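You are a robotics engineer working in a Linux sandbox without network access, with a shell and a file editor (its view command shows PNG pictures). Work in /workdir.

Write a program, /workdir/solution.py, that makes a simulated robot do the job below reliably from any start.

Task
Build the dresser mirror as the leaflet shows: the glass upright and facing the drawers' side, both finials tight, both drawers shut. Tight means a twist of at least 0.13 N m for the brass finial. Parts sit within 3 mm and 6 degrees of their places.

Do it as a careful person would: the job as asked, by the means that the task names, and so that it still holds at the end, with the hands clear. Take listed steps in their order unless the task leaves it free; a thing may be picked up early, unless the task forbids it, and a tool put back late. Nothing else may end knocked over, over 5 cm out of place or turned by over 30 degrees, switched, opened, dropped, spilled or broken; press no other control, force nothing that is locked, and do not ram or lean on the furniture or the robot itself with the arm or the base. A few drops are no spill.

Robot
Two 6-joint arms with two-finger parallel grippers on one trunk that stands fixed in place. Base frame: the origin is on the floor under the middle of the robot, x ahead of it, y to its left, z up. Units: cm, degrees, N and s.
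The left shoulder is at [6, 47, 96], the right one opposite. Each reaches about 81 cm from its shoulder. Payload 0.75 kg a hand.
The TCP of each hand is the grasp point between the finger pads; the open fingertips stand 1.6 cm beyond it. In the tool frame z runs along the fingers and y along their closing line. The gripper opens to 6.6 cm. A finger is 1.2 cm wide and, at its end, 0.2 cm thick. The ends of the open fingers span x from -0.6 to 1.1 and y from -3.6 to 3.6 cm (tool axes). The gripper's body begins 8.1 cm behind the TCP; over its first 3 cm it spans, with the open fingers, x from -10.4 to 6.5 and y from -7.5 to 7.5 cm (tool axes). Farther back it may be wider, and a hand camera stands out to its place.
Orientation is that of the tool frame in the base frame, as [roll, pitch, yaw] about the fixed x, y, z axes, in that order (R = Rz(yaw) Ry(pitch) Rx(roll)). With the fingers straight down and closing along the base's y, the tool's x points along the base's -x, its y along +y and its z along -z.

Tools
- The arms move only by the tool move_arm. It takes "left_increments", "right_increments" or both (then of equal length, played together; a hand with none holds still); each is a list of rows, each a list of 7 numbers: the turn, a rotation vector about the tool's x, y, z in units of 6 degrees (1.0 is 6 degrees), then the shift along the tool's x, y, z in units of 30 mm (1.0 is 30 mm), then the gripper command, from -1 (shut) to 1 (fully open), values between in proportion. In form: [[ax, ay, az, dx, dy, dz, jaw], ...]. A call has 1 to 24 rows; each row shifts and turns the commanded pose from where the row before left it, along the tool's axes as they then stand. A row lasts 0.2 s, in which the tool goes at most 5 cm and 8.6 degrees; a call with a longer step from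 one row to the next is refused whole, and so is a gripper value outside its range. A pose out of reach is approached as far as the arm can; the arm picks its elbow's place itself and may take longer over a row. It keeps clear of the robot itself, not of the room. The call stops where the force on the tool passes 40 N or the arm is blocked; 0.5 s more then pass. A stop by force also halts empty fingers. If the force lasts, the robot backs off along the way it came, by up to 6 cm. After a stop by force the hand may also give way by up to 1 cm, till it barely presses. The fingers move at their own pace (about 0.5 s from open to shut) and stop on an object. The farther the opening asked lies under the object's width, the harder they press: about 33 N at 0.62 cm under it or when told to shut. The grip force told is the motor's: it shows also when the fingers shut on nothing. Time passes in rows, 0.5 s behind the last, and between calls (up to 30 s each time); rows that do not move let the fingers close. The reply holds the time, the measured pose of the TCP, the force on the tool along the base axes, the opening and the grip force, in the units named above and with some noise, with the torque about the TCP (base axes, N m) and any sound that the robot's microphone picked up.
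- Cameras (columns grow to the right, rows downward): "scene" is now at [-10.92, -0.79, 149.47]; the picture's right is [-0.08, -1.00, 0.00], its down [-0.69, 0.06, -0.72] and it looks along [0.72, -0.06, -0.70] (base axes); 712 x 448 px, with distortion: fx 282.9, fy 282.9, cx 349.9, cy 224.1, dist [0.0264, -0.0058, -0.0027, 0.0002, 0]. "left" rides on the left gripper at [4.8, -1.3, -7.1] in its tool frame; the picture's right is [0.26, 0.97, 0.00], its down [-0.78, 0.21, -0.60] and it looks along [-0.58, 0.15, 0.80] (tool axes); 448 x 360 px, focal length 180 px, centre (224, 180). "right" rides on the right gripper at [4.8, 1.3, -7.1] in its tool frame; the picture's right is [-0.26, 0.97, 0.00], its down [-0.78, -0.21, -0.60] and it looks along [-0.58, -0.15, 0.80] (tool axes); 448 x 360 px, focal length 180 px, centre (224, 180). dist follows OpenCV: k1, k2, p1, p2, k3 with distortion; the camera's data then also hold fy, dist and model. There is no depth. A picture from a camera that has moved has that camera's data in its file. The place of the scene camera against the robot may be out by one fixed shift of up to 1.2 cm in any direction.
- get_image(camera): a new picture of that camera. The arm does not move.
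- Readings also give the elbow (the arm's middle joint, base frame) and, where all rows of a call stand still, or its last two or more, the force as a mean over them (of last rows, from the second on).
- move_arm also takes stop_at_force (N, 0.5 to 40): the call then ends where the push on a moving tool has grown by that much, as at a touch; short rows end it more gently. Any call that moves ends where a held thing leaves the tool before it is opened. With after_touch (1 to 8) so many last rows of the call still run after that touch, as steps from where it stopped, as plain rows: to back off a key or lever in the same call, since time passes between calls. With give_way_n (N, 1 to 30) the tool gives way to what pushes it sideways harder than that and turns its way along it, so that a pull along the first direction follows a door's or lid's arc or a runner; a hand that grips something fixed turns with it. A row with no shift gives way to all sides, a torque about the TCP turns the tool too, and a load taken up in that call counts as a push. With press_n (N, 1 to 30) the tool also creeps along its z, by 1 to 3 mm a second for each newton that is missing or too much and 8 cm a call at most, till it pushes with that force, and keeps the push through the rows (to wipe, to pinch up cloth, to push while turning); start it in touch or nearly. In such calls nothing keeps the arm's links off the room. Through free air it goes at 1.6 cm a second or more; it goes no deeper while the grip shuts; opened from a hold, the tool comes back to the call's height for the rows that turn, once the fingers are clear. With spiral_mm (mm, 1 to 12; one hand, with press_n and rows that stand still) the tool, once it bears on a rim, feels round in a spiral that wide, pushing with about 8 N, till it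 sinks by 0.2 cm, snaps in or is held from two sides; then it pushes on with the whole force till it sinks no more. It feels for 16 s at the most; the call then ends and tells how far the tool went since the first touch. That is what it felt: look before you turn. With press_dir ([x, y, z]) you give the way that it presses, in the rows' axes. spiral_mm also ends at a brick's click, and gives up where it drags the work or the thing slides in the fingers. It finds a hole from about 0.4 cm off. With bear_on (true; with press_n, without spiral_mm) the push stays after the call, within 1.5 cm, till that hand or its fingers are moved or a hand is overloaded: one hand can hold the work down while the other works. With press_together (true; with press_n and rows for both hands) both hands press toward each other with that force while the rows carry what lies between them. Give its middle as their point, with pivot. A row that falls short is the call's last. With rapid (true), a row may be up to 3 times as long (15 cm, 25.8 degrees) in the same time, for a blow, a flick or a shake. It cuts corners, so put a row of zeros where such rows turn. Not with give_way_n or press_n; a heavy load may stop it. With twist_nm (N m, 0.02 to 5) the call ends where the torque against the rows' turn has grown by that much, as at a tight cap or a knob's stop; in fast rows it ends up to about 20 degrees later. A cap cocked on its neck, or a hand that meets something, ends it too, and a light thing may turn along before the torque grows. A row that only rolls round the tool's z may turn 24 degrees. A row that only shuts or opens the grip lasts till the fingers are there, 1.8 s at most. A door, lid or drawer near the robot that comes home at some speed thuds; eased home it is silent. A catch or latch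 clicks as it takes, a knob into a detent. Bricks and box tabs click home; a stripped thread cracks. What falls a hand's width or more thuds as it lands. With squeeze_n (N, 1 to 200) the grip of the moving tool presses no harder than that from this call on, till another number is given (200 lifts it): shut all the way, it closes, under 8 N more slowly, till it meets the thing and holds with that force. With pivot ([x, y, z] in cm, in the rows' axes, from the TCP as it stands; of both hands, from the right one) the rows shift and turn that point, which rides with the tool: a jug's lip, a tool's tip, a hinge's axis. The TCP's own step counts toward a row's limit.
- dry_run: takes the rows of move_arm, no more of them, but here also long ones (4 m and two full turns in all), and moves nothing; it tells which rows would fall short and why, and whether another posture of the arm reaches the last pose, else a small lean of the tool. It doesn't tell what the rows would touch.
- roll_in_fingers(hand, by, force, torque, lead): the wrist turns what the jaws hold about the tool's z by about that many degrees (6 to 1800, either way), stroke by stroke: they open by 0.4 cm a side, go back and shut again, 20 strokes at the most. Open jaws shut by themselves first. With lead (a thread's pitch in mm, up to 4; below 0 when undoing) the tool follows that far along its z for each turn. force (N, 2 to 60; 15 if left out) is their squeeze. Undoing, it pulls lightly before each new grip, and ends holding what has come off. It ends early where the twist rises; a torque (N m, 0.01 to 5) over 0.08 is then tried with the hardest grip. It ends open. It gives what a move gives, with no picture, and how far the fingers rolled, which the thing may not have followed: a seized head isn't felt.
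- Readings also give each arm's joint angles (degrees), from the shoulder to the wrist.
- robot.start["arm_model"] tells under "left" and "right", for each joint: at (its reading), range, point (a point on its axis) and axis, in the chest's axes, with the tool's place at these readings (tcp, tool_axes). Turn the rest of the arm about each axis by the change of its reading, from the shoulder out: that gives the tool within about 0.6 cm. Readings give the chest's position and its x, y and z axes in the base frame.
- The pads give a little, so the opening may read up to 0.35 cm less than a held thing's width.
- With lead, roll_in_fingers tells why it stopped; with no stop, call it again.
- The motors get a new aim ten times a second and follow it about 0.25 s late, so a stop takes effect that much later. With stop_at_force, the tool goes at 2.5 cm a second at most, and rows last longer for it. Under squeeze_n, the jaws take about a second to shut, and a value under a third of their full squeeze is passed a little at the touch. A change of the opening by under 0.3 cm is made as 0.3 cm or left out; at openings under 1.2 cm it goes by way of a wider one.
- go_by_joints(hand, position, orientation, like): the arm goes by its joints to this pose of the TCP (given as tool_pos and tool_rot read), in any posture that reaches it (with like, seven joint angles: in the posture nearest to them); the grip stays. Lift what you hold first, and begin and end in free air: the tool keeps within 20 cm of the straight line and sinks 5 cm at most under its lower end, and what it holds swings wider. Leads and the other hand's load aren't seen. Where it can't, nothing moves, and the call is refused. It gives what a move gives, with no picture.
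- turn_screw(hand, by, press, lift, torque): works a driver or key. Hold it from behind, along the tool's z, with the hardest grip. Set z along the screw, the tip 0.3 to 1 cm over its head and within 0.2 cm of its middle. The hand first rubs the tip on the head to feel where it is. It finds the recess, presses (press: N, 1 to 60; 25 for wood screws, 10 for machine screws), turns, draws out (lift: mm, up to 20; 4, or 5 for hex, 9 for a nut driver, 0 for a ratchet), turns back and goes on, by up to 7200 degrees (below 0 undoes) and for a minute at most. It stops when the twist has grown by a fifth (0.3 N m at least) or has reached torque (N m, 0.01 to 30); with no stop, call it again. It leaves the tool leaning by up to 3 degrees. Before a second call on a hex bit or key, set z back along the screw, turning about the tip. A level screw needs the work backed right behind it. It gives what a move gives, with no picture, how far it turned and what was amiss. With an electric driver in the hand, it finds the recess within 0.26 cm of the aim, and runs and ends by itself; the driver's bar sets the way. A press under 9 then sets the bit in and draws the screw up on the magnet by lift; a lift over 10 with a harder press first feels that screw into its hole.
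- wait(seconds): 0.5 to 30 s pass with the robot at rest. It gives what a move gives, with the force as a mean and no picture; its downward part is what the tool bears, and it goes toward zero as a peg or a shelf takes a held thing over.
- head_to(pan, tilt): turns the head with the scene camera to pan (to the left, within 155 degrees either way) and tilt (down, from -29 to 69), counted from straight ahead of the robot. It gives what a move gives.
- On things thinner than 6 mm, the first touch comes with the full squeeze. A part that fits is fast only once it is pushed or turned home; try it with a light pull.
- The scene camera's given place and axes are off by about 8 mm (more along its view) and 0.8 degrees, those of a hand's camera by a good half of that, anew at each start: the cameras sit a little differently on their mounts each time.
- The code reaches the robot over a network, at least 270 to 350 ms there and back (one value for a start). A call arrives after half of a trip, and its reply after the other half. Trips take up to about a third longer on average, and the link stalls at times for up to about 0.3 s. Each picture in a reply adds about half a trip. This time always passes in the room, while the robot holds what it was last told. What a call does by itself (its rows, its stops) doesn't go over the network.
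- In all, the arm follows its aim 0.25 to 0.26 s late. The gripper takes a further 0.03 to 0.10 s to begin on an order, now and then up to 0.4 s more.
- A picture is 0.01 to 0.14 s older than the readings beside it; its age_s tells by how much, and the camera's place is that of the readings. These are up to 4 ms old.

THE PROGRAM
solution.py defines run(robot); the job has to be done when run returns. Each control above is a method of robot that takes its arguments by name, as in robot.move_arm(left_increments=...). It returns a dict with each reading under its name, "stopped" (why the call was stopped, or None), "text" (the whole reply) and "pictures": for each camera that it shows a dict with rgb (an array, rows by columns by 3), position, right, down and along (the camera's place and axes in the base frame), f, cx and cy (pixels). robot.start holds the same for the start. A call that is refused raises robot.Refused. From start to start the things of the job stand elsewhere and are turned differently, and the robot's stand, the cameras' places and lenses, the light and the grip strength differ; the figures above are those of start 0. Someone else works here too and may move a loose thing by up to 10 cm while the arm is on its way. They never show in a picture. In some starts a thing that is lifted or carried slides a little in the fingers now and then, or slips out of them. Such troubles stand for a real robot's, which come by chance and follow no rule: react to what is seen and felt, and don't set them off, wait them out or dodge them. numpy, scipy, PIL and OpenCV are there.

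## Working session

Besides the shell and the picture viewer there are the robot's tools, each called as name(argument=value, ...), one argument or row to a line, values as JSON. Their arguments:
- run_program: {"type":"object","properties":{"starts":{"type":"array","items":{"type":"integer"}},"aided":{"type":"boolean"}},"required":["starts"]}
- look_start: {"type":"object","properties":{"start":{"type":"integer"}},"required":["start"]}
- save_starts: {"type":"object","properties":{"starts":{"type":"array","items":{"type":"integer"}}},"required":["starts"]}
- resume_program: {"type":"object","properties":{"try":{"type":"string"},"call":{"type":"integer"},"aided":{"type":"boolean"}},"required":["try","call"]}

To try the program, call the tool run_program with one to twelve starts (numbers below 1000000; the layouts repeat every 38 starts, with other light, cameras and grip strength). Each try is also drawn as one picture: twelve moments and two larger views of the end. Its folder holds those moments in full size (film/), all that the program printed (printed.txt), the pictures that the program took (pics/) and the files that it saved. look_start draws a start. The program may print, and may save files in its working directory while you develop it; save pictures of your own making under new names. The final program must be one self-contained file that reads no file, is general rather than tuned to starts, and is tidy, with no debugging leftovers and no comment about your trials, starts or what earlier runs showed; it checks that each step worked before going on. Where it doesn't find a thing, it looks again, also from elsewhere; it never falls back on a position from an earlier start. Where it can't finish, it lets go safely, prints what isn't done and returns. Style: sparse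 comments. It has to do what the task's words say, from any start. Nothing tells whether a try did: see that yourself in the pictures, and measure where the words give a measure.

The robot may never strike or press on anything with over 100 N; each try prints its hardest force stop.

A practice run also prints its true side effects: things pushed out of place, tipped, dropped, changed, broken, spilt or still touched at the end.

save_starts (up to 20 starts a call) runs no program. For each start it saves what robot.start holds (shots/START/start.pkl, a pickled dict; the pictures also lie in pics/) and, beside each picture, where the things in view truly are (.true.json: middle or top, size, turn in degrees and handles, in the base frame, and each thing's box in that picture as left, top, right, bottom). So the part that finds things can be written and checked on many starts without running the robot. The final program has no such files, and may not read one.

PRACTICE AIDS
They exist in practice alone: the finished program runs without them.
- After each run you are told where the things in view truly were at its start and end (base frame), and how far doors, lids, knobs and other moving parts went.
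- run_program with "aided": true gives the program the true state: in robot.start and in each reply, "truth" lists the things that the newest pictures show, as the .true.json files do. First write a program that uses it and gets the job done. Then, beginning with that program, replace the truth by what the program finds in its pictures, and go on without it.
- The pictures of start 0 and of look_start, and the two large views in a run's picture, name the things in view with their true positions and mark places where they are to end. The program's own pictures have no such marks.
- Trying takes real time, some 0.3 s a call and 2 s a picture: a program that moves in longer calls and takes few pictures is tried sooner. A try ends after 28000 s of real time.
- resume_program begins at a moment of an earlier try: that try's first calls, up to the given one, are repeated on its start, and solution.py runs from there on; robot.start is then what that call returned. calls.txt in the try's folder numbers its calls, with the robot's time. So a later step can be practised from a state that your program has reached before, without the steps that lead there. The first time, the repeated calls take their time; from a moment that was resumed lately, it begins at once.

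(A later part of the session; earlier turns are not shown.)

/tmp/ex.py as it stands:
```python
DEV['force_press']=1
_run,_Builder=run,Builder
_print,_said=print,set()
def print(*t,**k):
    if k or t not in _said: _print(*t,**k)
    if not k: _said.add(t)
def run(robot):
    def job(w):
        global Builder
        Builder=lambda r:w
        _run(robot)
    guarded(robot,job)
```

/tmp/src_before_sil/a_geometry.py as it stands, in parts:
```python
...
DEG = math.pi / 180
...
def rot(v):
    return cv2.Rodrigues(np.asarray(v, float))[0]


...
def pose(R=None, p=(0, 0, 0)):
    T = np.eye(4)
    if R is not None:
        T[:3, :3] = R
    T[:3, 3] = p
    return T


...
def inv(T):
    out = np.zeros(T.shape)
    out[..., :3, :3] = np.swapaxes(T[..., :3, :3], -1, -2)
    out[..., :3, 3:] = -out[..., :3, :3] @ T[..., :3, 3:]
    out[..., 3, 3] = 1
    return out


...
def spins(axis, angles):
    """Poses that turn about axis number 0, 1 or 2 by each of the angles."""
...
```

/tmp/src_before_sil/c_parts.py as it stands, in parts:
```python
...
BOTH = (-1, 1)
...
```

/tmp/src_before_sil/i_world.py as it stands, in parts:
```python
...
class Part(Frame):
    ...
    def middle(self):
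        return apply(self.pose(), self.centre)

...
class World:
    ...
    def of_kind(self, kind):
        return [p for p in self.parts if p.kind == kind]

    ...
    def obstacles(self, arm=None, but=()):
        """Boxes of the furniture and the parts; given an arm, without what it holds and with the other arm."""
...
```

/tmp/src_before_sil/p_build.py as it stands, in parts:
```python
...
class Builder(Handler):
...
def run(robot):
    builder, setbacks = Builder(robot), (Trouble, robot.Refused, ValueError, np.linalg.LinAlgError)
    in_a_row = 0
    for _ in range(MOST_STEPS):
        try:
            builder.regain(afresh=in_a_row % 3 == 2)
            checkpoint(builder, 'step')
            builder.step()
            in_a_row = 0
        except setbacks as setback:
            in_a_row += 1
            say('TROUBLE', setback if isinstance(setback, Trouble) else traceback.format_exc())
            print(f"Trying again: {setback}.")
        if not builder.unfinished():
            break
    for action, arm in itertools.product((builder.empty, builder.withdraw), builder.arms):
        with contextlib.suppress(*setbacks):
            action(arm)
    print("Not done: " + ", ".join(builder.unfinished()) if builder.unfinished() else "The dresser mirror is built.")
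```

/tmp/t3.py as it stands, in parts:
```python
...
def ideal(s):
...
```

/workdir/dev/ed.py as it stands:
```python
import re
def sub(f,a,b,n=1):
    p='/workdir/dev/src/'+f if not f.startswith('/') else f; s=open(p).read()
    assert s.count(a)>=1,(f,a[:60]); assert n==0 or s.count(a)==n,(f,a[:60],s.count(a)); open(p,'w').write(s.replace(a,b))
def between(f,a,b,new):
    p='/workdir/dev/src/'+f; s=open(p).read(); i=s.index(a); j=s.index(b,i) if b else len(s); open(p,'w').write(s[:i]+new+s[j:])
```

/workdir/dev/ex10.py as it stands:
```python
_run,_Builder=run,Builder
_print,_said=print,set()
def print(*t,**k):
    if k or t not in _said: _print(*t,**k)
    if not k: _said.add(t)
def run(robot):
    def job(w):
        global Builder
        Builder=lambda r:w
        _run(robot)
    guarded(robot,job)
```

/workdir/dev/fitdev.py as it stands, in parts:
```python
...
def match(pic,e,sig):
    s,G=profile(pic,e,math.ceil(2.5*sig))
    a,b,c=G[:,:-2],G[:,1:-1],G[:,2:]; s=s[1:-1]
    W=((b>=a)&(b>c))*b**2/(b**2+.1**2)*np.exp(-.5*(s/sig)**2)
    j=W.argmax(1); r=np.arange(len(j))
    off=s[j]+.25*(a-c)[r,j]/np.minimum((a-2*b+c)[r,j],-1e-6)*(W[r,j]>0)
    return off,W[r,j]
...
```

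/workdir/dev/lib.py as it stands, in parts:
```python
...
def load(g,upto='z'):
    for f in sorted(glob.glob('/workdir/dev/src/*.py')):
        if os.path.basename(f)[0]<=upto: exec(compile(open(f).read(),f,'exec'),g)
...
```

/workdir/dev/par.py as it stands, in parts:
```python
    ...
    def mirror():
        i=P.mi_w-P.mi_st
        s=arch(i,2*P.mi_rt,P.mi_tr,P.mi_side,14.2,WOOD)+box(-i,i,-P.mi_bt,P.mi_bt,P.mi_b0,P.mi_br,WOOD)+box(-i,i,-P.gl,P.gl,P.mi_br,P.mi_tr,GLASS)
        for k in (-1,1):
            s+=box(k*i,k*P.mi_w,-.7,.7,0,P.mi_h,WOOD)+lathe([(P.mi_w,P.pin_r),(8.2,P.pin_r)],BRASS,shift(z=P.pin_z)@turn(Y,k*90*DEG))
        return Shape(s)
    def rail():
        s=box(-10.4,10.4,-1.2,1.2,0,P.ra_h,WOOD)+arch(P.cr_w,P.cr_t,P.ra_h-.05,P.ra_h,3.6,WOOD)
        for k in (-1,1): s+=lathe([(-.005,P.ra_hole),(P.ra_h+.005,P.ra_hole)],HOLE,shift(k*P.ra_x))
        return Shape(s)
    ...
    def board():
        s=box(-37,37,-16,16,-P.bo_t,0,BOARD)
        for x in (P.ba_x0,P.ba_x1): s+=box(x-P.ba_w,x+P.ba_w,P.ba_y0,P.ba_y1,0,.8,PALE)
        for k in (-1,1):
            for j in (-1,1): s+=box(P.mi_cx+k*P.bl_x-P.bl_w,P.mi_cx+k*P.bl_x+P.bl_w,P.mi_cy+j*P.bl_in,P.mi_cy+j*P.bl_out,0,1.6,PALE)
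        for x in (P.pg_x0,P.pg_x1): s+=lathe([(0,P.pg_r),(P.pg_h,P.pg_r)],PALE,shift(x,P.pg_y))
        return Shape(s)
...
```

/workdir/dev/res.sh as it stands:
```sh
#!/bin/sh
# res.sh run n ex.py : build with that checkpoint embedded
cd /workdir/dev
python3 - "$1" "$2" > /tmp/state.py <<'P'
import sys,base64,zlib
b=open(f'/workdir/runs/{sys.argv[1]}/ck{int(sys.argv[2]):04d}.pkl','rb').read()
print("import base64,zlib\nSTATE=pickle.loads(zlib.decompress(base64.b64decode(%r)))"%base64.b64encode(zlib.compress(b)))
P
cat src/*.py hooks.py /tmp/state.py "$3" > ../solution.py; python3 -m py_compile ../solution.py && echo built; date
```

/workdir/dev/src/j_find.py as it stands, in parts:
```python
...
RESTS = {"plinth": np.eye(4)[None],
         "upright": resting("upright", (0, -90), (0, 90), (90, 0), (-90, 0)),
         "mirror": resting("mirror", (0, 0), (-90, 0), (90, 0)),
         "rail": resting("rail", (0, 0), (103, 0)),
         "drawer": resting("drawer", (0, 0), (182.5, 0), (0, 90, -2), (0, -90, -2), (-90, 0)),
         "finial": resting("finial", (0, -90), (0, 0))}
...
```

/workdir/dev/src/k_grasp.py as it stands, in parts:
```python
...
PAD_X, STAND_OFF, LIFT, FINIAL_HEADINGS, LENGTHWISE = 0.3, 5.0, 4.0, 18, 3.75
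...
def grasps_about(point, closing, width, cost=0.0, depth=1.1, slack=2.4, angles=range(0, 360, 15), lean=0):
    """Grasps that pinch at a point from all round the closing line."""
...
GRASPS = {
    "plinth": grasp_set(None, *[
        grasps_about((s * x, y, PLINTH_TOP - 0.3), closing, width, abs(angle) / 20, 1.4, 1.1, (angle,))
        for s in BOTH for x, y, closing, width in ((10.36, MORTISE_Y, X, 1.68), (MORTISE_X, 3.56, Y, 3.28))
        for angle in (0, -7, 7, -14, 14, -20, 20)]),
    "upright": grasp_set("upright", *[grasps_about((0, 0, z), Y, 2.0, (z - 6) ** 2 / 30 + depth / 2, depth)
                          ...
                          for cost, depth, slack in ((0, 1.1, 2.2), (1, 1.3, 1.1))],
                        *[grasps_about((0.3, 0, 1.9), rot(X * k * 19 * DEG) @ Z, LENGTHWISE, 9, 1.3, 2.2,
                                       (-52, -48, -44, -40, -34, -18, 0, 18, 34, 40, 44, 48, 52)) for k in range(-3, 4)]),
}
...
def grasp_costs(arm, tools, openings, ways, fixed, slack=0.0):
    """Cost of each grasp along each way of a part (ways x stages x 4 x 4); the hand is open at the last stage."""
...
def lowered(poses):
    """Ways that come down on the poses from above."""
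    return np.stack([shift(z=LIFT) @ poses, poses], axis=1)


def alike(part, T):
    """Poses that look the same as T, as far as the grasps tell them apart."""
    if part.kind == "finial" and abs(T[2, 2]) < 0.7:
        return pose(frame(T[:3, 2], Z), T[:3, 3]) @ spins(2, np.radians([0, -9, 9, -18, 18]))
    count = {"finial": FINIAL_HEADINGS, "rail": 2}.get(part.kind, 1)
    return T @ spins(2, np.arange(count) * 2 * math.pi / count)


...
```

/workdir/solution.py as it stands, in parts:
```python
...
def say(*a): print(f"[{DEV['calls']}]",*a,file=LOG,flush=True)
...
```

```bash
cd /workdir/dev; python3 - <<'E'
from ed import *
sub('k_grasp.py','''                        *[grasps_about((0.3, 0, 1.9), rot(X * k * 19 * DEG) @ Z, LENGTHWISE, 9, 1.3, 2.2,
                                       (-52, -48, -44, -40, -34, -18, 0, 18, 34, 40, 44, 48, 52)) for k in range(-3, 4)]),''','''                        *[grasps_about(R @ (0.3, 0.4 * s, 0) + 1.9 * Z, R @ Z, LENGTHWISE, 9, 1.3, 2.4,
                                       s * np.array([5, 20, 32, 37, 40, 43, 46, 50]))
                          for R in spins(0, np.radians(range(-56, 57, 14)))[:, :3, :3] for s in BOTH]),''')
E
OMP_NUM_THREADS=1 python3 /tmp/t6.py 25; cat > /tmp/w5.py <<'E'
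import sys; sys.path.insert(0,'/tmp')
from t3 import *
w=ideal(25); part=max(w.of_kind('finial'),key=lambda p:p.middle()[0]); G=GRASPS['finial']; arm=w.arms[1]
w.mirror.seen=w.rail.seen=False
for dx in (-0.5,0,0.5):
  row=[]
  for yaw in range(0,360,15):
    T=pose(rot(Z*yaw*DEG),[68.5+dx,-10.4,74.0])@RESTS['finial'][0]; part.mean=inv(w.board.pose())@T
    fixed=w.obstacles(but=[part]); c=[grasp_costs(arm,G.pick,G.opening,lowered(alike(part,T)),fixed,s)+G.cost for s in (0,.4)]
    row.append('%.0f'%c[0].min() if np.isfinite(c[0].min()) else '(%.0f)'%c[1].min())
  print(dx,' '.join(row))
E
OMP_NUM_THREADS=1 python3 /tmp/w5.py
```

```text
import 1.626112937927246 {'plinth': 56, 'upright': 266, 'mirror': 460, 'rail': 104, 'drawer': 137, 'finial': 322}
25 9 OK rail L 0 4.0 t0.0 > | drawer R 0 5.3 t0.7 > | finial R 5 4.8 t0.8 > | SLIDE l | up L 94 6.6 t0.6 > | up R 92 1.3 t1.3 | up L 140 1.2 t1.2 | mirror R 326 0.7 t0.6 | rail L 4 0.0 t0.0 | finial R 2 0.0 t0.0 lean0 | finial R 282 17.6 t11.8 > | finial R 7 1.5 t0.7 lean0 | drawer R 0 1.0 t0.7 | drawer L 1 6.1 t0.7 > | drawer L 0 1.5 t0.7 24s
import 1.4659643173217773 {'plinth': 56, 'upright': 266, 'mirror': 460, 'rail': 104, 'drawer': 137, 'finial': 322}
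[0] leaflet [-24.03  26.38  -0.9   -0.06] 3238.000077732119
-0.5 12 (11) (inf) 11 11 11 11 11 11 11 11 11 (11) (12) (inf) 11 11 11 11 11 11 11 11 11
0 (11) (11) (inf) (11) (11) 12 12 (11) (11) (11) 12 (11) (11) (11) (inf) (11) (11) (11) 12 (11) (11) (11) 12 (11)
0.5 (12) (12) (inf) (inf) (12) (11) (12) (12) (12) (12) (12) (12) (12) (12) (inf) (inf) (12) (11) (12) (12) (12) (12) (12) (12)
```

```bash
cd /workdir/dev; ./res.sh 030_start25 347 ex10.py; cat tries.py; cat lg
```

```text
built
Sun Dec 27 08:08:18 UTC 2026
import glob,re,sys,collections
tot=collections.defaultdict(list)
for f in sorted(glob.glob(f'/workdir/runs/{sys.argv[1]}_*/log.txt')):
    kind=None; n=0; out=[]
    for l in open(f):
        m=re.search(r'\] plan (\w+) ',l)
        if m: kind=m.group(1)
        if 'CHECKPOINT lined' in l: n+=1
        if 'released' in l or ('TROUBLE' in l and n): out.append(f"{kind[:3]}{n}{'!' if 'TROUBLE' in l else ''}"); tot[kind].append(n); n=0
    print(f.split('/')[-2],' '.join(out))
#!/bin/sh
# lg run first last [exclude-regex]
awk -F'[][]' -v a=$2 -v b=$3 '$2>=a && $2<=b' /workdir/runs/$1/log.txt | grep -v "${4:- look \|  mv \|CHECKPOINT}" | cut -c1-${5:-200}
```

resume_program(
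  try="030_start25",
  call=347,
  aided=true,
)

```text
start 25: the program ran to its end; ended at 1455 s after 205 calls; force stops 0; side effects: none; picture: runs/034_start25/film.png
truly, at the start (base frame, cm): mirror plinth middle [50.9, 7.1, 77.8], turned 7.0 degrees; mirror upright middle [37.2, 39.1, 76.8], turned -75.0 degrees; trinket drawer middle [55.2, 40.7, 76.7], turned -92.0 degrees; mirror upright middle [43.2, 39.2, 76.8], turned -75.0 degrees; trinket drawer middle [39.7, -4.9, 76.7], turned 83.0 degrees; framed mirror middle [60.1, -10.0, 82.0], turned -89.0 degrees; crest rail middle [33.6, 13.7, 76.7], turned 99.0 degrees; brass finial middle [34.5, -15.1, 76.1], turned 76.0 degrees; mirror project board middle [48.2, 14.8, 75.2], turned -89.0 degrees
truly, at the end (base frame, cm): mirror plinth middle [40.6, 0.8, 77.8], turned -88.0 degrees; mirror upright middle [41.5, 9.7, 89.1], turned -91.0 degrees; trinket drawer middle [38.6, 4.3, 78.1], turned -88.0 degrees; mirror upright middle [42.1, -7.9, 89.1], turned 90.0 degrees; trinket drawer middle [38.8, -2.8, 78.1], turned -88.0 degrees; framed mirror middle [41.8, 1.0, 89.4], turned -88.0 degrees; crest rail middle [41.7, 0.8, 99.0], turned -88.0 degrees; brass finial middle [42.1, -7.9, 100.2], turned -126.0 degrees; brass finial middle [41.5, 9.7, 100.2], turned 32.0 degrees
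Trying again: the finial is not where it was.
The dresser mirror is built.
```

```bash
cd /workdir/dev; ./lg 034_start25 347 420 " look \|  mv \|CHECKPOINT\|anchor" 170 | head -30; grep -n "say(\|checkpoint\|deg6\|DEV\|traceback\|trials = trials" src/*.py | cut -c1-110
```

```text
[351] find finial True [(35, 0.75), (26, 0.69), (22, 0.62)] [ 68.   -10.08  75.33]  fin err[-0.5  0.3  0.1] t90 1.3s
[351] plan finial right 250 cost 17.1 take 11.3 spot [ 31.75 -37.18  75.28]
[354] find finial True [(87, 0.83), (34, 0.5), (32, 0.5)] [ 68.2  -10.12  75.33]  fin err[-0.3  0.3  0.1] t90 1.1s
[354] TROUBLE the finial is not where it was
[354] plan finial right 281 cost 17.4 take 11.4 spot [ 58.66 -38.87  75.35]
[359]   near [ 0.14 -0.03 -0.07]
[360]   reached [ 0.05 -0.03  0.04]
[361]   jaw r 0.0 -> 2.42 33.1 [ 67.47 -10.97  76.67]
[368]   jaw r 6.15 -> 6.12 0.0 [ 58.43 -41.84  76.8 ]
[373] find finial True [(141, 0.85), (65, 0.59), (65, 0.59)] [ 57.88 -41.1   75.36]  fin err[-0.1  0.1  0.2] t90 1.2s
[373] plan finial right 9 cost 1.6 take 0.7 direct
[378]   near [-0.    0.13 -0.1 ]
[379]   reached [-0.05 -0.2   0.08]
[380]   jaw r 0.0 -> 2.28 32.6 [ 57.74 -41.96  76.17]
[383]   sits [ 0.06 -0.01  0.03] Support(share=np.float64(0.8091603053435117), amount=np.float64(104.79999999999998), merit=np.float32(37.6798))
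[386]   sits [ 0.06 -0.01  0.04] Support(share=np.float64(0.6898550724637683), amount=np.float64(103.49999999999997), merit=np.float32(45.593765))
[388]   gaze off blind 80
[392]   lined [[-0.03, -0.01, 0.01]]
[393]   felt [[-0.0, 0.09, 0.68]]
[395]   misfit [[-0.01, 0.04, 0.69]]
[396]   felt [[-0.04, 0.07, 0.69]]
[398]   misfit [[-0.05, 0.16, 0.73]]
[399]   jaw r 4.6 -> 4.58 0.1 [ 40.35   9.5  101.26]
[403]   released [-0.09  0.13  0.73  3.36  0.48  1.03]
[409]   near [ 0.09 -0.09  0.12]
[410]   reached [-0.02  0.08 -0.01]
[411]   screw 320  twist -0.00 2.25 [ 41.19   9.81 101.6 ]
[413]   finial [[-0.05  0.04  0.66]]
[416]   screw 319  twist -0.02 2.25 [ 41.02   9.82 101.56]
[418]   finial [[-0.02  0.04  0.58]]
src/g_arm.py:153:        say('  screw %.0f' % ((before - self.angles()[5]) * self.side / DEG), (stopped or '')
src/j_find.py:159:    say('leaflet', states[0], scores[0])
src/j_find.py:266:    world.trials = trials
src/j_find.py:290:    say('  swung', angle / DEG, swung(angle))
src/k_grasp.py:157:        say('noplan', part.kind, part.middle(), 'take %.1f give %.1f' % (take.min(), give.m
src/k_grasp.py:161:    say('plan', part.kind, world.arms[a].name, g, 'cost %.1f' % total.min(), 'take %.1f' % 
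src/m_skills.py:58:        say('  sits', np.round(off, 2), picture.support[part])
src/m_skills.py:149:            say('  groove', merits)
src/m_skills.py:174:        say('  near', np.round(error(near), 2))
src/m_skills.py:176:        say('  reached', np.round(error(0), 2))
src/m_skills.py:182:                    say('  rubbed', np.round(error(0), 2))
src/m_skills.py:278:            say('  lag', height, np.round(lag, 2))
src/p_build.py:47:            say('slide', plinth_state(self), goal, [p.kind for p in hit], [(a.name, g, len(p
src/p_build.py:121:        say('  gaze off blind', round(abs(wrap(2 * (gazes[-1] - blind))) / 2 / DEG))
src/p_build.py:145:            say('  lined', np.round(self.misfit(part) - offset, 2).tolist())
src/p_build.py:153:            say('  felt', np.round(self.misfit(arm.held), 2).tolist())
src/p_build.py:158:        say('  misfit', np.round(self.misfit(arm.held), 2).tolist())
src/p_build.py:194:            checkpoint(self, 'lined')
src/p_build.py:223:        say('  released', deg6(gap(part.seat, part.mean)))
src/p_build.py:255:            say('  bore', arm.pose()[:3, 3], DEV['reply'][arm.name+'_contact_force'])
src/p_build.py:269:            say('  finial', np.round(self.misfit(part), 2))
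src/p_build.py:280:            if self.misfit(self.rail)[:, 2].max() > FRAME_DOWN or DEV.pop('force_press', 0)
src/p_build.py:295:        say('  over', ' '.join(p.kind[:3] + str(np.round(self.misfit(p)[:, 2], 2)) for p in
src/p_build.py:316:        say('push', part.kind, a, g, costs.min())
src/p_build.py:345:            say('  pushed', deg6(gap(tool(0), arm.pose())))
src/p_build.py:350:            say('  shut', deg6(gap(part.seat, part.mean)))
src/p_build.py:364:            say('  inspect', part.kind, support)
src/p_build.py:417:            say('  final', part.kind, deg6(off), part.doubted)
src/p_build.py:454:            checkpoint(builder, 'step')
src/p_build.py:459:            say('TROUBLE', setback if isinstance(setback, Trouble) else traceback.format_ex
```

```bash
cd /workdir/dev; python3 - <<'E'
from ed import *
sub('p_build.py','''    builder, setbacks = Builder(robot), (Trouble, robot.Refused, ValueError, np.linalg.LinAlgError)
    in_a_row = 0
''','''    builder, in_a_row = Builder(robot), 0
''')
sub('p_build.py','except setbacks as setback','except Exception as setback')
sub('p_build.py','contextlib.suppress(*setbacks)','contextlib.suppress(Exception)')
sub('p_build.py'," or DEV.pop('force_press', 0)","")
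E
cat > clean.py <<'E'
# builds the final program: no logging, no hooks
import glob,re,sys,py_compile
out=[]
for f in sorted(glob.glob('/workdir/dev/src/*.py')):
    lines=[l for l in open(f).read().split('\n') if not re.match(r'\s*(say\(|checkpoint\(|world\.trials = trials)',l)]
    out.append('\n'.join(lines).strip('\n'))
s=re.sub(r'\n{4,}','\n\n\n','\n\n\n'.join(out))+'\n'
for w in ('say(','checkpoint','DEV','deg6','traceback','open('): assert w not in s,w
dest=sys.argv[1] if sys.argv[1:] else '/workdir/solution.py'
open(dest,'w').write(s); py_compile.compile(dest,doraise=True); print(dest,len(s.split('\n')),'lines; longest',max(map(len,s.split('\n'))))
E
python3 clean.py /tmp/clean.py; python3 -m pyflakes /tmp/clean.py 2>&1 | head; ./mk.sh ex10.py
```

```text
/tmp/clean.py 2514 lines; longest 141
python3.13: No module named pyflakes
built
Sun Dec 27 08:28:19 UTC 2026
```

run_program(
  starts=[39,40,41,44,46,47,48,49,50,52,54,56],
  aided=true,
)

```text
start 39: the program ran to its end; ended at 1190 s after 493 calls; force stops 0; side effects: none; picture: runs/035_start39/film.png
truly, at the start (base frame, cm): mirror plinth middle [52.0, 0.0, 77.8], turned -90.0 degrees; mirror upright middle [36.5, 24.4, 76.8], turned -56.0 degrees; trinket drawer middle [53.9, 20.7, 76.7], turned 23.0 degrees; mirror upright middle [42.5, 24.4, 76.8], turned -56.0 degrees; trinket drawer middle [37.1, -10.8, 76.7], turned -154.0 degrees; framed mirror middle [58.5, -25.0, 82.0], turned -90.0 degrees; crest rail middle [46.6, -33.6, 76.7], turned -79.0 degrees; brass finial middle [34.4, -25.9, 76.1], turned -110.0 degrees; brass finial middle [35.9, -31.4, 76.1], turned 179.0 degrees; mirror project board middle [47.0, 0.0, 75.2], turned -90.0 degrees
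truly, at the end (base frame, cm): mirror plinth middle [39.4, 0.6, 77.8], turned -90.0 degrees; mirror upright middle [40.7, 9.4, 89.1], turned -93.0 degrees; trinket drawer middle [37.5, 4.1, 78.1], turned -90.0 degrees; mirror upright middle [40.6, -8.2, 89.1], turned 88.0 degrees; trinket drawer middle [37.5, -2.9, 78.1], turned -90.0 degrees; framed mirror middle [40.7, 0.6, 89.4], turned -90.0 degrees; crest rail middle [40.6, 0.6, 99.0], turned -90.0 degrees; brass finial middle [40.6, -8.2, 100.2], turned -101.0 degrees; brass finial middle [40.7, 9.4, 100.2], turned 161.0 degrees
The dresser mirror is built.

start 40: the program ran to its end; ended at 1227 s after 516 calls; force stops 0; side effects: none; picture: runs/035_start40/film.png
truly, at the start (base frame, cm): mirror plinth middle [52.0, 5.0, 77.8], turned -90.0 degrees; mirror upright middle [36.5, 29.4, 76.8], turned -57.0 degrees; trinket drawer middle [58.9, 27.2, 76.7], turned -121.0 degrees; mirror upright middle [42.5, 29.4, 76.8], turned -57.0 degrees; trinket drawer middle [34.3, -2.2, 76.7], turned 60.0 degrees; framed mirror middle [58.5, -20.0, 82.0], turned -90.0 degrees; crest rail middle [47.9, -18.6, 76.7], turned 89.0 degrees; brass finial middle [31.9, -18.8, 76.1], turned 33.0 degrees; brass finial middle [32.4, -13.3, 76.1], turned -37.0 degrees; mirror project board middle [47.0, 5.0, 75.2], turned -90.0 degrees
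truly, at the end (base frame, cm): mirror plinth middle [38.8, 1.3, 77.8], turned -88.0 degrees; mirror upright middle [39.6, 10.0, 89.2], turned -90.0 degrees; trinket drawer middle [36.7, 4.7, 78.1], turned -88.0 degrees; mirror upright middle [40.3, -7.5, 89.1], turned 90.0 degrees; trinket drawer middle [37.0, -2.4, 78.1], turned -88.0 degrees; framed mirror middle [40.0, 1.3, 89.4], turned -87.0 degrees; crest rail middle [39.8, 1.3, 99.0], turned -88.0 degrees; brass finial middle [40.3, -7.5, 100.2], turned -146.0 degrees; brass finial middle [39.6, 10.0, 100.3], turned -155.0 degrees
The dresser mirror is built.

start 41: the program ran to its end; ended at 1458 s after 486 calls; force stops 0; side effects: none; picture: runs/035_start41/film.png
truly, at the start (base frame, cm): mirror plinth middle [57.2, 9.4, 77.8], turned -166.0 degrees; mirror upright middle [41.4, 29.5, 76.8], turned -45.0 degrees; trinket drawer middle [59.8, 28.2, 76.7], turned 58.0 degrees; mirror upright middle [47.4, 29.6, 76.8], turned -45.0 degrees; trinket drawer middle [38.2, -24.0, 76.7], turned -4.0 degrees; framed mirror middle [64.8, -19.4, 82.0], turned -88.0 degrees; crest rail middle [57.6, -10.3, 76.7], turned 74.0 degrees; brass finial middle [40.5, 6.9, 76.1], turned 105.0 degrees; brass finial middle [47.5, -22.2, 76.1], turned -29.0 degrees; mirror project board middle [52.6, 5.3, 75.2], turned -88.0 degrees
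truly, at the end (base frame, cm): mirror plinth middle [41.6, -0.7, 77.8], turned -90.0 degrees; mirror upright middle [42.9, 8.2, 89.2], turned -91.0 degrees; trinket drawer middle [59.8, 28.2, 76.7], turned 58.0 degrees; mirror upright middle [42.7, -10.0, 89.2], turned 90.0 degrees; trinket drawer middle [38.2, -24.0, 76.7], turned -4.0 degrees; framed mirror middle [42.8, -0.7, 89.0], turned -91.0 degrees; crest rail middle [42.6, -0.3, 100.2], turned 89.0 degrees; brass finial middle [37.8, 59.6, 75.2], turned 40.0 degrees; brass finial middle [47.6, -22.0, 76.1], turned 45.0 degrees
Trying again: the rail does not go into its place.
Not done: drawer, drawer, finial, finial

start 44: the program ran to its end; ended at 1239 s after 522 calls; force stops 0; side effects: none; picture: runs/035_start44/film.png
truly, at the start (base frame, cm): mirror plinth middle [56.3, 5.2, 77.8], turned -93.0 degrees; mirror upright middle [42.2, 30.4, 76.8], turned -43.0 degrees; trinket drawer middle [58.5, 25.2, 76.7], turned -15.0 degrees; mirror upright middle [48.2, 30.1, 76.8], turned -43.0 degrees; trinket drawer middle [41.1, -12.5, 76.7], turned -93.0 degrees; framed mirror middle [61.4, -20.2, 82.0], turned -93.0 degrees; crest rail middle [52.4, -19.7, 76.7], turned -93.0 degrees; brass finial middle [46.3, -5.9, 76.1], turned -17.0 degrees; brass finial middle [57.1, -28.4, 76.1], turned 106.0 degrees; mirror project board middle [51.3, 5.4, 75.2], turned -93.0 degrees
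truly, at the end (base frame, cm): mirror plinth middle [39.7, 0.4, 77.8], turned -93.0 degrees; mirror upright middle [41.3, 9.1, 89.2], turned -95.0 degrees; trinket drawer middle [37.6, -3.0, 78.1], turned -93.0 degrees; mirror upright middle [40.5, -8.4, 89.1], turned 86.0 degrees; trinket drawer middle [37.9, 4.0, 78.1], turned -93.0 degrees; framed mirror middle [40.9, 0.3, 89.4], turned -92.0 degrees; crest rail middle [40.8, 0.4, 99.0], turned -93.0 degrees; brass finial middle [41.3, 9.0, 100.2], turned 65.0 degrees; brass finial middle [40.5, -8.4, 100.2], turned -130.0 degrees
Trying again: the right arm was stopped in row 5 (right hand): the held thing left the tool.
The dresser mirror is built.

start 46: the program ran to its end; ended at 1353 s after 554 calls; force stops 0; side effects: none; picture: runs/035_start46/film.png
truly, at the start (base frame, cm): mirror plinth middle [57.3, 0.6, 77.8], turned -89.0 degrees; mirror upright middle [41.5, 24.9, 76.8], turned -47.0 degrees; trinket drawer middle [65.1, 25.7, 76.7], turned 19.0 degrees; mirror upright middle [47.5, 25.0, 76.8], turned -47.0 degrees; trinket drawer middle [40.7, -10.9, 76.7], turned 64.0 degrees; framed mirror middle [64.2, -24.3, 82.0], turned -89.0 degrees; crest rail middle [54.6, -33.1, 76.7], turned -122.0 degrees; brass finial middle [52.3, -13.9, 76.1], turned -91.0 degrees; brass finial middle [38.1, -31.4, 76.1], turned -162.0 degrees; mirror project board middle [52.3, 0.6, 75.2], turned -89.0 degrees
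truly, at the end (base frame, cm): mirror plinth middle [40.7, 0.9, 77.8], turned -89.0 degrees; mirror upright middle [41.7, 9.7, 89.1], turned -91.0 degrees; trinket drawer middle [38.8, -2.7, 78.1], turned -89.0 degrees; mirror upright middle [42.1, -7.9, 89.1], turned 89.0 degrees; trinket drawer middle [38.7, 4.4, 78.1], turned -89.0 degrees; framed mirror middle [41.9, 0.9, 89.4], turned -89.0 degrees; crest rail middle [41.8, 0.9, 99.0], turned -89.0 degrees; brass finial middle [41.7, 9.7, 100.2], turned 177.0 degrees; brass finial middle [42.1, -7.9, 100.2], turned -101.0 degrees
The dresser mirror is built.

start 47: the program ran to its end; ended at 1218 s after 491 calls; force stops 0; side effects: none; picture: runs/035_start47/film.png
truly, at the start (base frame, cm): mirror plinth middle [57.7, 5.1, 77.8], turned -88.0 degrees; mirror upright middle [41.5, 29.1, 76.8], turned -51.0 degrees; trinket drawer middle [65.8, 29.0, 76.7], turned -169.0 degrees; mirror upright middle [47.5, 29.3, 76.8], turned -51.0 degrees; trinket drawer middle [41.0, -7.8, 76.7], turned -130.0 degrees; framed mirror middle [64.9, -19.7, 82.0], turned -88.0 degrees; crest rail middle [50.0, -18.2, 76.7], turned 179.0 degrees; brass finial middle [48.4, -28.5, 76.1], turned 36.0 degrees; brass finial middle [39.4, -25.7, 76.1], turned -15.0 degrees; mirror project board middle [52.7, 5.0, 75.2], turned -88.0 degrees
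truly, at the end (base frame, cm): mirror plinth middle [41.5, 1.4, 77.8], turned -86.0 degrees; mirror upright middle [42.0, 10.3, 89.2], turned -88.0 degrees; trinket drawer middle [39.8, -2.2, 78.1], turned -86.0 degrees; mirror upright middle [43.4, -7.2, 89.1], turned 94.0 degrees; trinket drawer middle [39.3, 4.8, 78.1], turned -86.0 degrees; framed mirror middle [42.7, 1.6, 89.4], turned -85.0 degrees; crest rail middle [42.6, 1.5, 99.0], turned -86.0 degrees; brass finial middle [42.0, 10.3, 100.2], turned -134.0 degrees; brass finial middle [43.4, -7.2, 100.2], turned -101.0 degrees
The dresser mirror is built.

start 48: the program ran to its end; ended at 1324 s after 539 calls; force stops 0; side effects: none; picture: runs/035_start48/film.png
truly, at the start (base frame, cm): mirror plinth middle [55.2, 8.6, 77.8], turned -6.0 degrees; mirror upright middle [41.9, 35.0, 76.8], turned -58.0 degrees; trinket drawer middle [60.8, 25.2, 76.7], turned -174.0 degrees; mirror upright middle [47.9, 34.8, 76.8], turned -58.0 degrees; trinket drawer middle [40.6, -7.5, 76.7], turned 149.0 degrees; framed mirror middle [62.6, -15.0, 82.0], turned -91.0 degrees; crest rail middle [53.6, -14.8, 76.7], turned -91.0 degrees; brass finial middle [40.0, 10.9, 76.1], turned -91.0 degrees; brass finial middle [48.9, -8.5, 76.1], turned 70.0 degrees; mirror project board middle [51.8, 10.3, 75.2], turned -91.0 degrees
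truly, at the end (base frame, cm): mirror plinth middle [40.5, 0.3, 77.8], turned -92.0 degrees; mirror upright middle [41.4, -8.5, 89.1], turned 87.0 degrees; trinket drawer middle [38.5, -3.1, 78.1], turned -92.0 degrees; mirror upright middle [42.0, 9.1, 89.1], turned -94.0 degrees; trinket drawer middle [38.7, 3.9, 78.1], turned -92.0 degrees; framed mirror middle [41.7, 0.2, 89.4], turned -92.0 degrees; crest rail middle [41.6, 0.4, 99.0], turned -92.0 degrees; brass finial middle [42.0, 9.1, 100.2], turned 32.0 degrees; brass finial middle [41.4, -8.5, 100.2], turned -131.0 degrees
Trying again: the drawer is not where it was.
The dresser mirror is built.

start 49: the program ran to its end; ended at 1519 s after 586 calls; force stops 0; side effects: none; picture: runs/035_start49/film.png
truly, at the start (base frame, cm): mirror plinth middle [51.2, 6.4, 77.8], turned -93.0 degrees; mirror upright middle [36.8, 31.6, 76.8], turned -49.0 degrees; trinket drawer middle [53.8, 25.5, 76.7], turned -63.0 degrees; mirror upright middle [42.8, 31.3, 76.8], turned -49.0 degrees; trinket drawer middle [39.1, -13.2, 76.7], turned -98.0 degrees; framed mirror middle [56.5, -18.8, 82.0], turned -93.0 degrees; crest rail middle [47.6, -18.4, 76.7], turned -93.0 degrees; brass finial middle [34.3, 6.9, 76.1], turned -4.0 degrees; brass finial middle [41.7, -26.9, 76.1], turned -53.0 degrees; mirror project board middle [46.2, 6.7, 75.2], turned -93.0 degrees
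truly, at the end (base frame, cm): mirror plinth middle [38.9, 1.0, 77.8], turned -91.0 degrees; mirror upright middle [40.1, -7.8, 89.1], turned 88.0 degrees; trinket drawer middle [37.0, 4.5, 78.1], turned -91.0 degrees; mirror upright middle [40.2, 9.8, 89.1], turned -93.0 degrees; trinket drawer middle [37.0, -2.5, 78.1], turned -91.0 degrees; framed mirror middle [40.1, 1.0, 89.4], turned -90.0 degrees; crest rail middle [40.0, 1.1, 99.0], turned -90.0 degrees; brass finial middle [40.2, 9.8, 100.2], turned -110.0 degrees; brass finial middle [40.1, -7.8, 100.2], turned -103.0 degrees
Trying again: the left arm was stopped in row 5 (left hand): the held thing left the tool.
Trying again: the fingers missed the rail.
The dresser mirror is built.

start 50: the program ran to its end; ended at 2252 s after 781 calls; force stops 0; side effects: none; picture: runs/035_start50/film.png
truly, at the start (base frame, cm): mirror plinth middle [49.9, 1.8, 77.8], turned -25.0 degrees; mirror upright middle [36.3, 29.9, 76.8], turned -71.0 degrees; trinket drawer middle [53.1, 28.8, 76.7], turned 16.0 degrees; mirror upright middle [42.3, 29.8, 76.8], turned -71.0 degrees; trinket drawer middle [36.9, -13.0, 76.7], turned -91.0 degrees; framed mirror middle [57.5, -19.9, 82.0], turned -91.0 degrees; crest rail middle [48.5, -19.7, 76.7], turned -91.0 degrees; brass finial middle [31.2, -18.9, 76.1], turned -170.0 degrees; brass finial middle [31.9, -23.2, 76.1], turned -172.0 degrees; mirror project board middle [46.4, 5.3, 75.2], turned -91.0 degrees
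truly, at the end (base frame, cm): mirror plinth middle [38.1, 0.8, 77.8], turned -92.0 degrees; mirror upright middle [39.0, -8.0, 89.1], turned 88.0 degrees; trinket drawer middle [36.3, 4.4, 78.1], turned -92.0 degrees; mirror upright middle [39.7, 9.6, 89.1], turned -95.0 degrees; trinket drawer middle [36.0, -2.6, 78.1], turned -92.0 degrees; framed mirror middle [39.3, 0.8, 89.4], turned -92.0 degrees; crest rail middle [39.2, 0.7, 99.0], turned 88.0 degrees; brass finial middle [39.0, -8.0, 100.2], turned -102.0 degrees; brass finial middle [39.7, 9.6, 100.2], turned 178.0 degrees
Trying again: the plinth is not where it was.
Trying again: the upright does not go all the way down.
Trying again: attempt to get argmin of an empty sequence.
Trying again: the upright is not where it was.
The dresser mirror is built.

start 52: the program ran to its end; ended at 3085 s after 896 calls; force stops 0; side effects: none; picture: runs/035_start52/film.png
truly, at the start (base frame, cm): mirror plinth middle [52.1, 1.1, 77.8], turned -90.0 degrees; mirror upright middle [36.4, 25.4, 76.8], turned -50.0 degrees; trinket drawer middle [57.6, 22.8, 76.7], turned 155.0 degrees; mirror upright middle [42.4, 25.5, 76.8], turned -50.0 degrees; trinket drawer middle [34.1, -21.5, 76.7], turned 14.0 degrees; framed mirror middle [58.7, -23.9, 82.0], turned -90.0 degrees; crest rail middle [49.7, -24.0, 76.7], turned -90.0 degrees; brass finial middle [35.6, 6.3, 76.1], turned -22.0 degrees; brass finial middle [37.2, -30.9, 76.1], turned -108.0 degrees; mirror project board middle [47.1, 1.0, 75.2], turned -90.0 degrees
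truly, at the end (base frame, cm): mirror plinth middle [39.1, 0.0, 77.8], turned -88.0 degrees; mirror upright middle [40.0, 8.9, 89.1], turned -88.0 degrees; trinket drawer middle [57.6, 22.9, 76.7], turned 155.0 degrees; mirror upright middle [40.6, -8.7, 89.1], turned 92.0 degrees; trinket drawer middle [34.1, -21.5, 76.7], turned 14.0 degrees; framed mirror middle [40.3, 0.1, 89.4], turned -88.0 degrees; crest rail middle [51.5, -8.9, 76.7], turned 100.0 degrees; brass finial middle [51.3, 30.7, 76.1], turned 101.0 degrees; brass finial middle [37.3, -30.9, 76.1], turned -44.0 degrees
Trying again: the right arm was stopped in row 5 (right hand): the held thing left the tool.
Trying again: the right arm was stopped in row 6 (right hand): the held thing left the tool.
Trying again: the upright is not in sight.
Trying again: the rail does not go all the way down.
Not done: rail, drawer, drawer, finial, finial

start 54: the program ran to its end; ended at 1914 s after 641 calls; force stops 0; side effects: none; picture: runs/035_start54/film.png
truly, at the start (base frame, cm): mirror plinth middle [51.9, 5.6, 77.8], turned -89.0 degrees; mirror upright middle [36.1, 29.8, 76.8], turned -53.0 degrees; trinket drawer middle [53.7, 28.4, 76.7], turned 29.0 degrees; mirror upright middle [42.1, 29.9, 76.8], turned -53.0 degrees; trinket drawer middle [34.2, -13.7, 76.7], turned -90.0 degrees; framed mirror middle [58.6, -19.4, 82.0], turned -89.0 degrees; crest rail middle [32.6, 4.4, 76.7], turned 111.0 degrees; brass finial middle [32.1, -21.0, 76.1], turned 3.0 degrees; brass finial middle [51.2, -27.2, 76.1], turned 52.0 degrees; mirror project board middle [46.9, 5.5, 75.2], turned -89.0 degrees
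truly, at the end (base frame, cm): mirror plinth middle [38.6, 0.3, 77.8], turned -87.0 degrees; mirror upright middle [40.2, -8.4, 89.1], turned 91.0 degrees; trinket drawer middle [36.4, 3.6, 78.1], turned -87.0 degrees; mirror upright middle [39.3, 9.1, 89.1], turned -90.0 degrees; trinket drawer middle [36.8, -3.3, 78.1], turned -87.0 degrees; framed mirror middle [39.7, 0.4, 89.4], turned -87.0 degrees; crest rail middle [39.7, 0.2, 99.0], turned -87.0 degrees; brass finial middle [40.2, -8.4, 100.2], turned -99.0 degrees; brass finial middle [39.3, 9.1, 100.2], turned -142.0 degrees
Trying again: the fingers missed the rail.
Trying again: the finial does not screw down.
Trying again: no grasp brings the drawer to its place.
The dresser mirror is built.

start 56: the program ran to its end; ended at 1291 s after 552 calls; force stops 0; side effects: none; picture: runs/035_start56/film.png
truly, at the start (base frame, cm): mirror plinth middle [57.2, 5.7, 77.8], turned -90.0 degrees; mirror upright middle [41.8, 30.2, 76.8], turned -51.0 degrees; trinket drawer middle [65.2, 25.6, 76.7], turned 18.0 degrees; mirror upright middle [47.8, 30.2, 76.8], turned -51.0 degrees; trinket drawer middle [43.0, -12.7, 76.7], turned -90.0 degrees; framed mirror middle [63.7, -19.3, 82.0], turned -90.0 degrees; crest rail middle [54.7, -19.3, 76.7], turned -90.0 degrees; brass finial middle [38.0, -19.3, 76.1], turned 64.0 degrees; brass finial middle [42.1, -4.9, 76.1], turned -132.0 degrees; mirror project board middle [52.2, 5.7, 75.2], turned -90.0 degrees
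truly, at the end (base frame, cm): mirror plinth middle [40.9, 1.0, 77.8], turned -90.0 degrees; mirror upright middle [42.0, 9.8, 89.1], turned -92.0 degrees; trinket drawer middle [39.0, -2.6, 78.1], turned -90.0 degrees; mirror upright middle [42.2, -7.8, 89.1], turned 88.0 degrees; trinket drawer middle [38.9, 4.5, 78.1], turned -89.0 degrees; framed mirror middle [42.0, 1.0, 89.5], turned -89.0 degrees; crest rail middle [42.0, 1.0, 99.0], turned -90.0 degrees; brass finial middle [42.2, -7.8, 100.2], turned -128.0 degrees; brass finial middle [42.0, 9.9, 100.2], turned -116.0 degrees
The dresser mirror is built.
```

```bash
cd /workdir/dev; python3 tries.py 035; grep -E "plan|TROUBLE|released|misfit|Error|File" ../runs/035_start41/log.txt | cut -c1-150 | awk '!s[substr($0,index($0,"]"))]++' | head -60
```

```text
035_start39 upr1 upr1 mir1 rai1 fin1 fin1 dra1 dra2
035_start40 upr1 upr1 mir1 rai1 fin1 fin2 dra1 dra1
035_start41 upr1 upr1 mir1 rai7!
035_start44 upr2 upr1 mir1 rai1 fin1 fin1 dra1 dra1
035_start46 upr1 upr1 mir1 rai3 fin1 fin2 dra1 dra2
035_start47 upr1 upr1 mir1 rai1 fin1 fin1 dra1 dra1
035_start48 upr1 upr1 mir1 rai1 fin1 fin1 dra3 dra1
035_start49 upr1 upr1 mir1 rai1 fin1 fin1 dra1 dra1
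035_start50 upr1! upr1 upr1 mir1 rai4 fin1 fin1 dra1 dra1
035_start52 upr2 upr1 mir1 rai1!
035_start54 upr1 upr1 mir1 rai1 fin1 fin1 dra1 dra1
035_start56 upr1 upr1 mir1 rai1 fin1 fin6 dra1 dra1
[20] plan finial left 13 cost 6.1 take 0.7 spot [38.77 58.35 75.16]
[76] plan upright left 94 cost 6.6 take 0.6 spot [40.54 11.19 81.76]
[96] plan upright right 90 cost 1.4 take 1.4 direct
[121]   misfit [[-0.01, -0.03, 1.2]]
[124]   misfit [[-0.06, 0.04, 0.06]]
[129]   released [-0.04  0.03  0.06 -0.19  0.03 -0.07]
[129] plan upright left 140 cost 1.4 take 1.2 direct
[156]   misfit [[0.11, 0.06, 0.92]]
[159]   misfit [[0.08, 0.06, 0.02]]
[164]   released [ 0.06  0.06  0.06 -0.01  0.19  0.39]
[164] plan mirror right 348 cost 1.8 take 1.8 direct
[195]   misfit [[-0.07, -0.0, 7.07], [-0.07, 0.04, 7.04]]
[198]   misfit [[-0.4, 0.0, 0.1], [-0.4, 0.01, 0.07]]
[203]   released [-0.42  0.04 -0.29 -0.22  2.6   0.28]
[209] plan rail right 8 cost 0.0 take 0.0 direct
[233]   misfit [[-0.02, 0.08, 0.97], [-0.08, 0.04, 2.48]]
[243]   misfit [[0.04, 0.01, 1.53], [0.02, 0.08, 2.51]]
[253]   misfit [[-0.01, 0.02, 1.68], [-0.03, 0.0, 2.5]]
[262]   misfit [[0.13, 0.03, 1.53], [0.09, 0.1, 2.65]]
[271]   misfit [[0.02, -0.17, 1.36], [-0.02, -0.21, 2.46]]
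[281]   misfit [[0.14, 0.01, 1.89], [0.13, -0.01, 2.57]]
[289]   misfit [[0.01, -0.02, 1.2], [-0.04, 0.01, 2.47]]
[289] TROUBLE the rail does not go into its place
```

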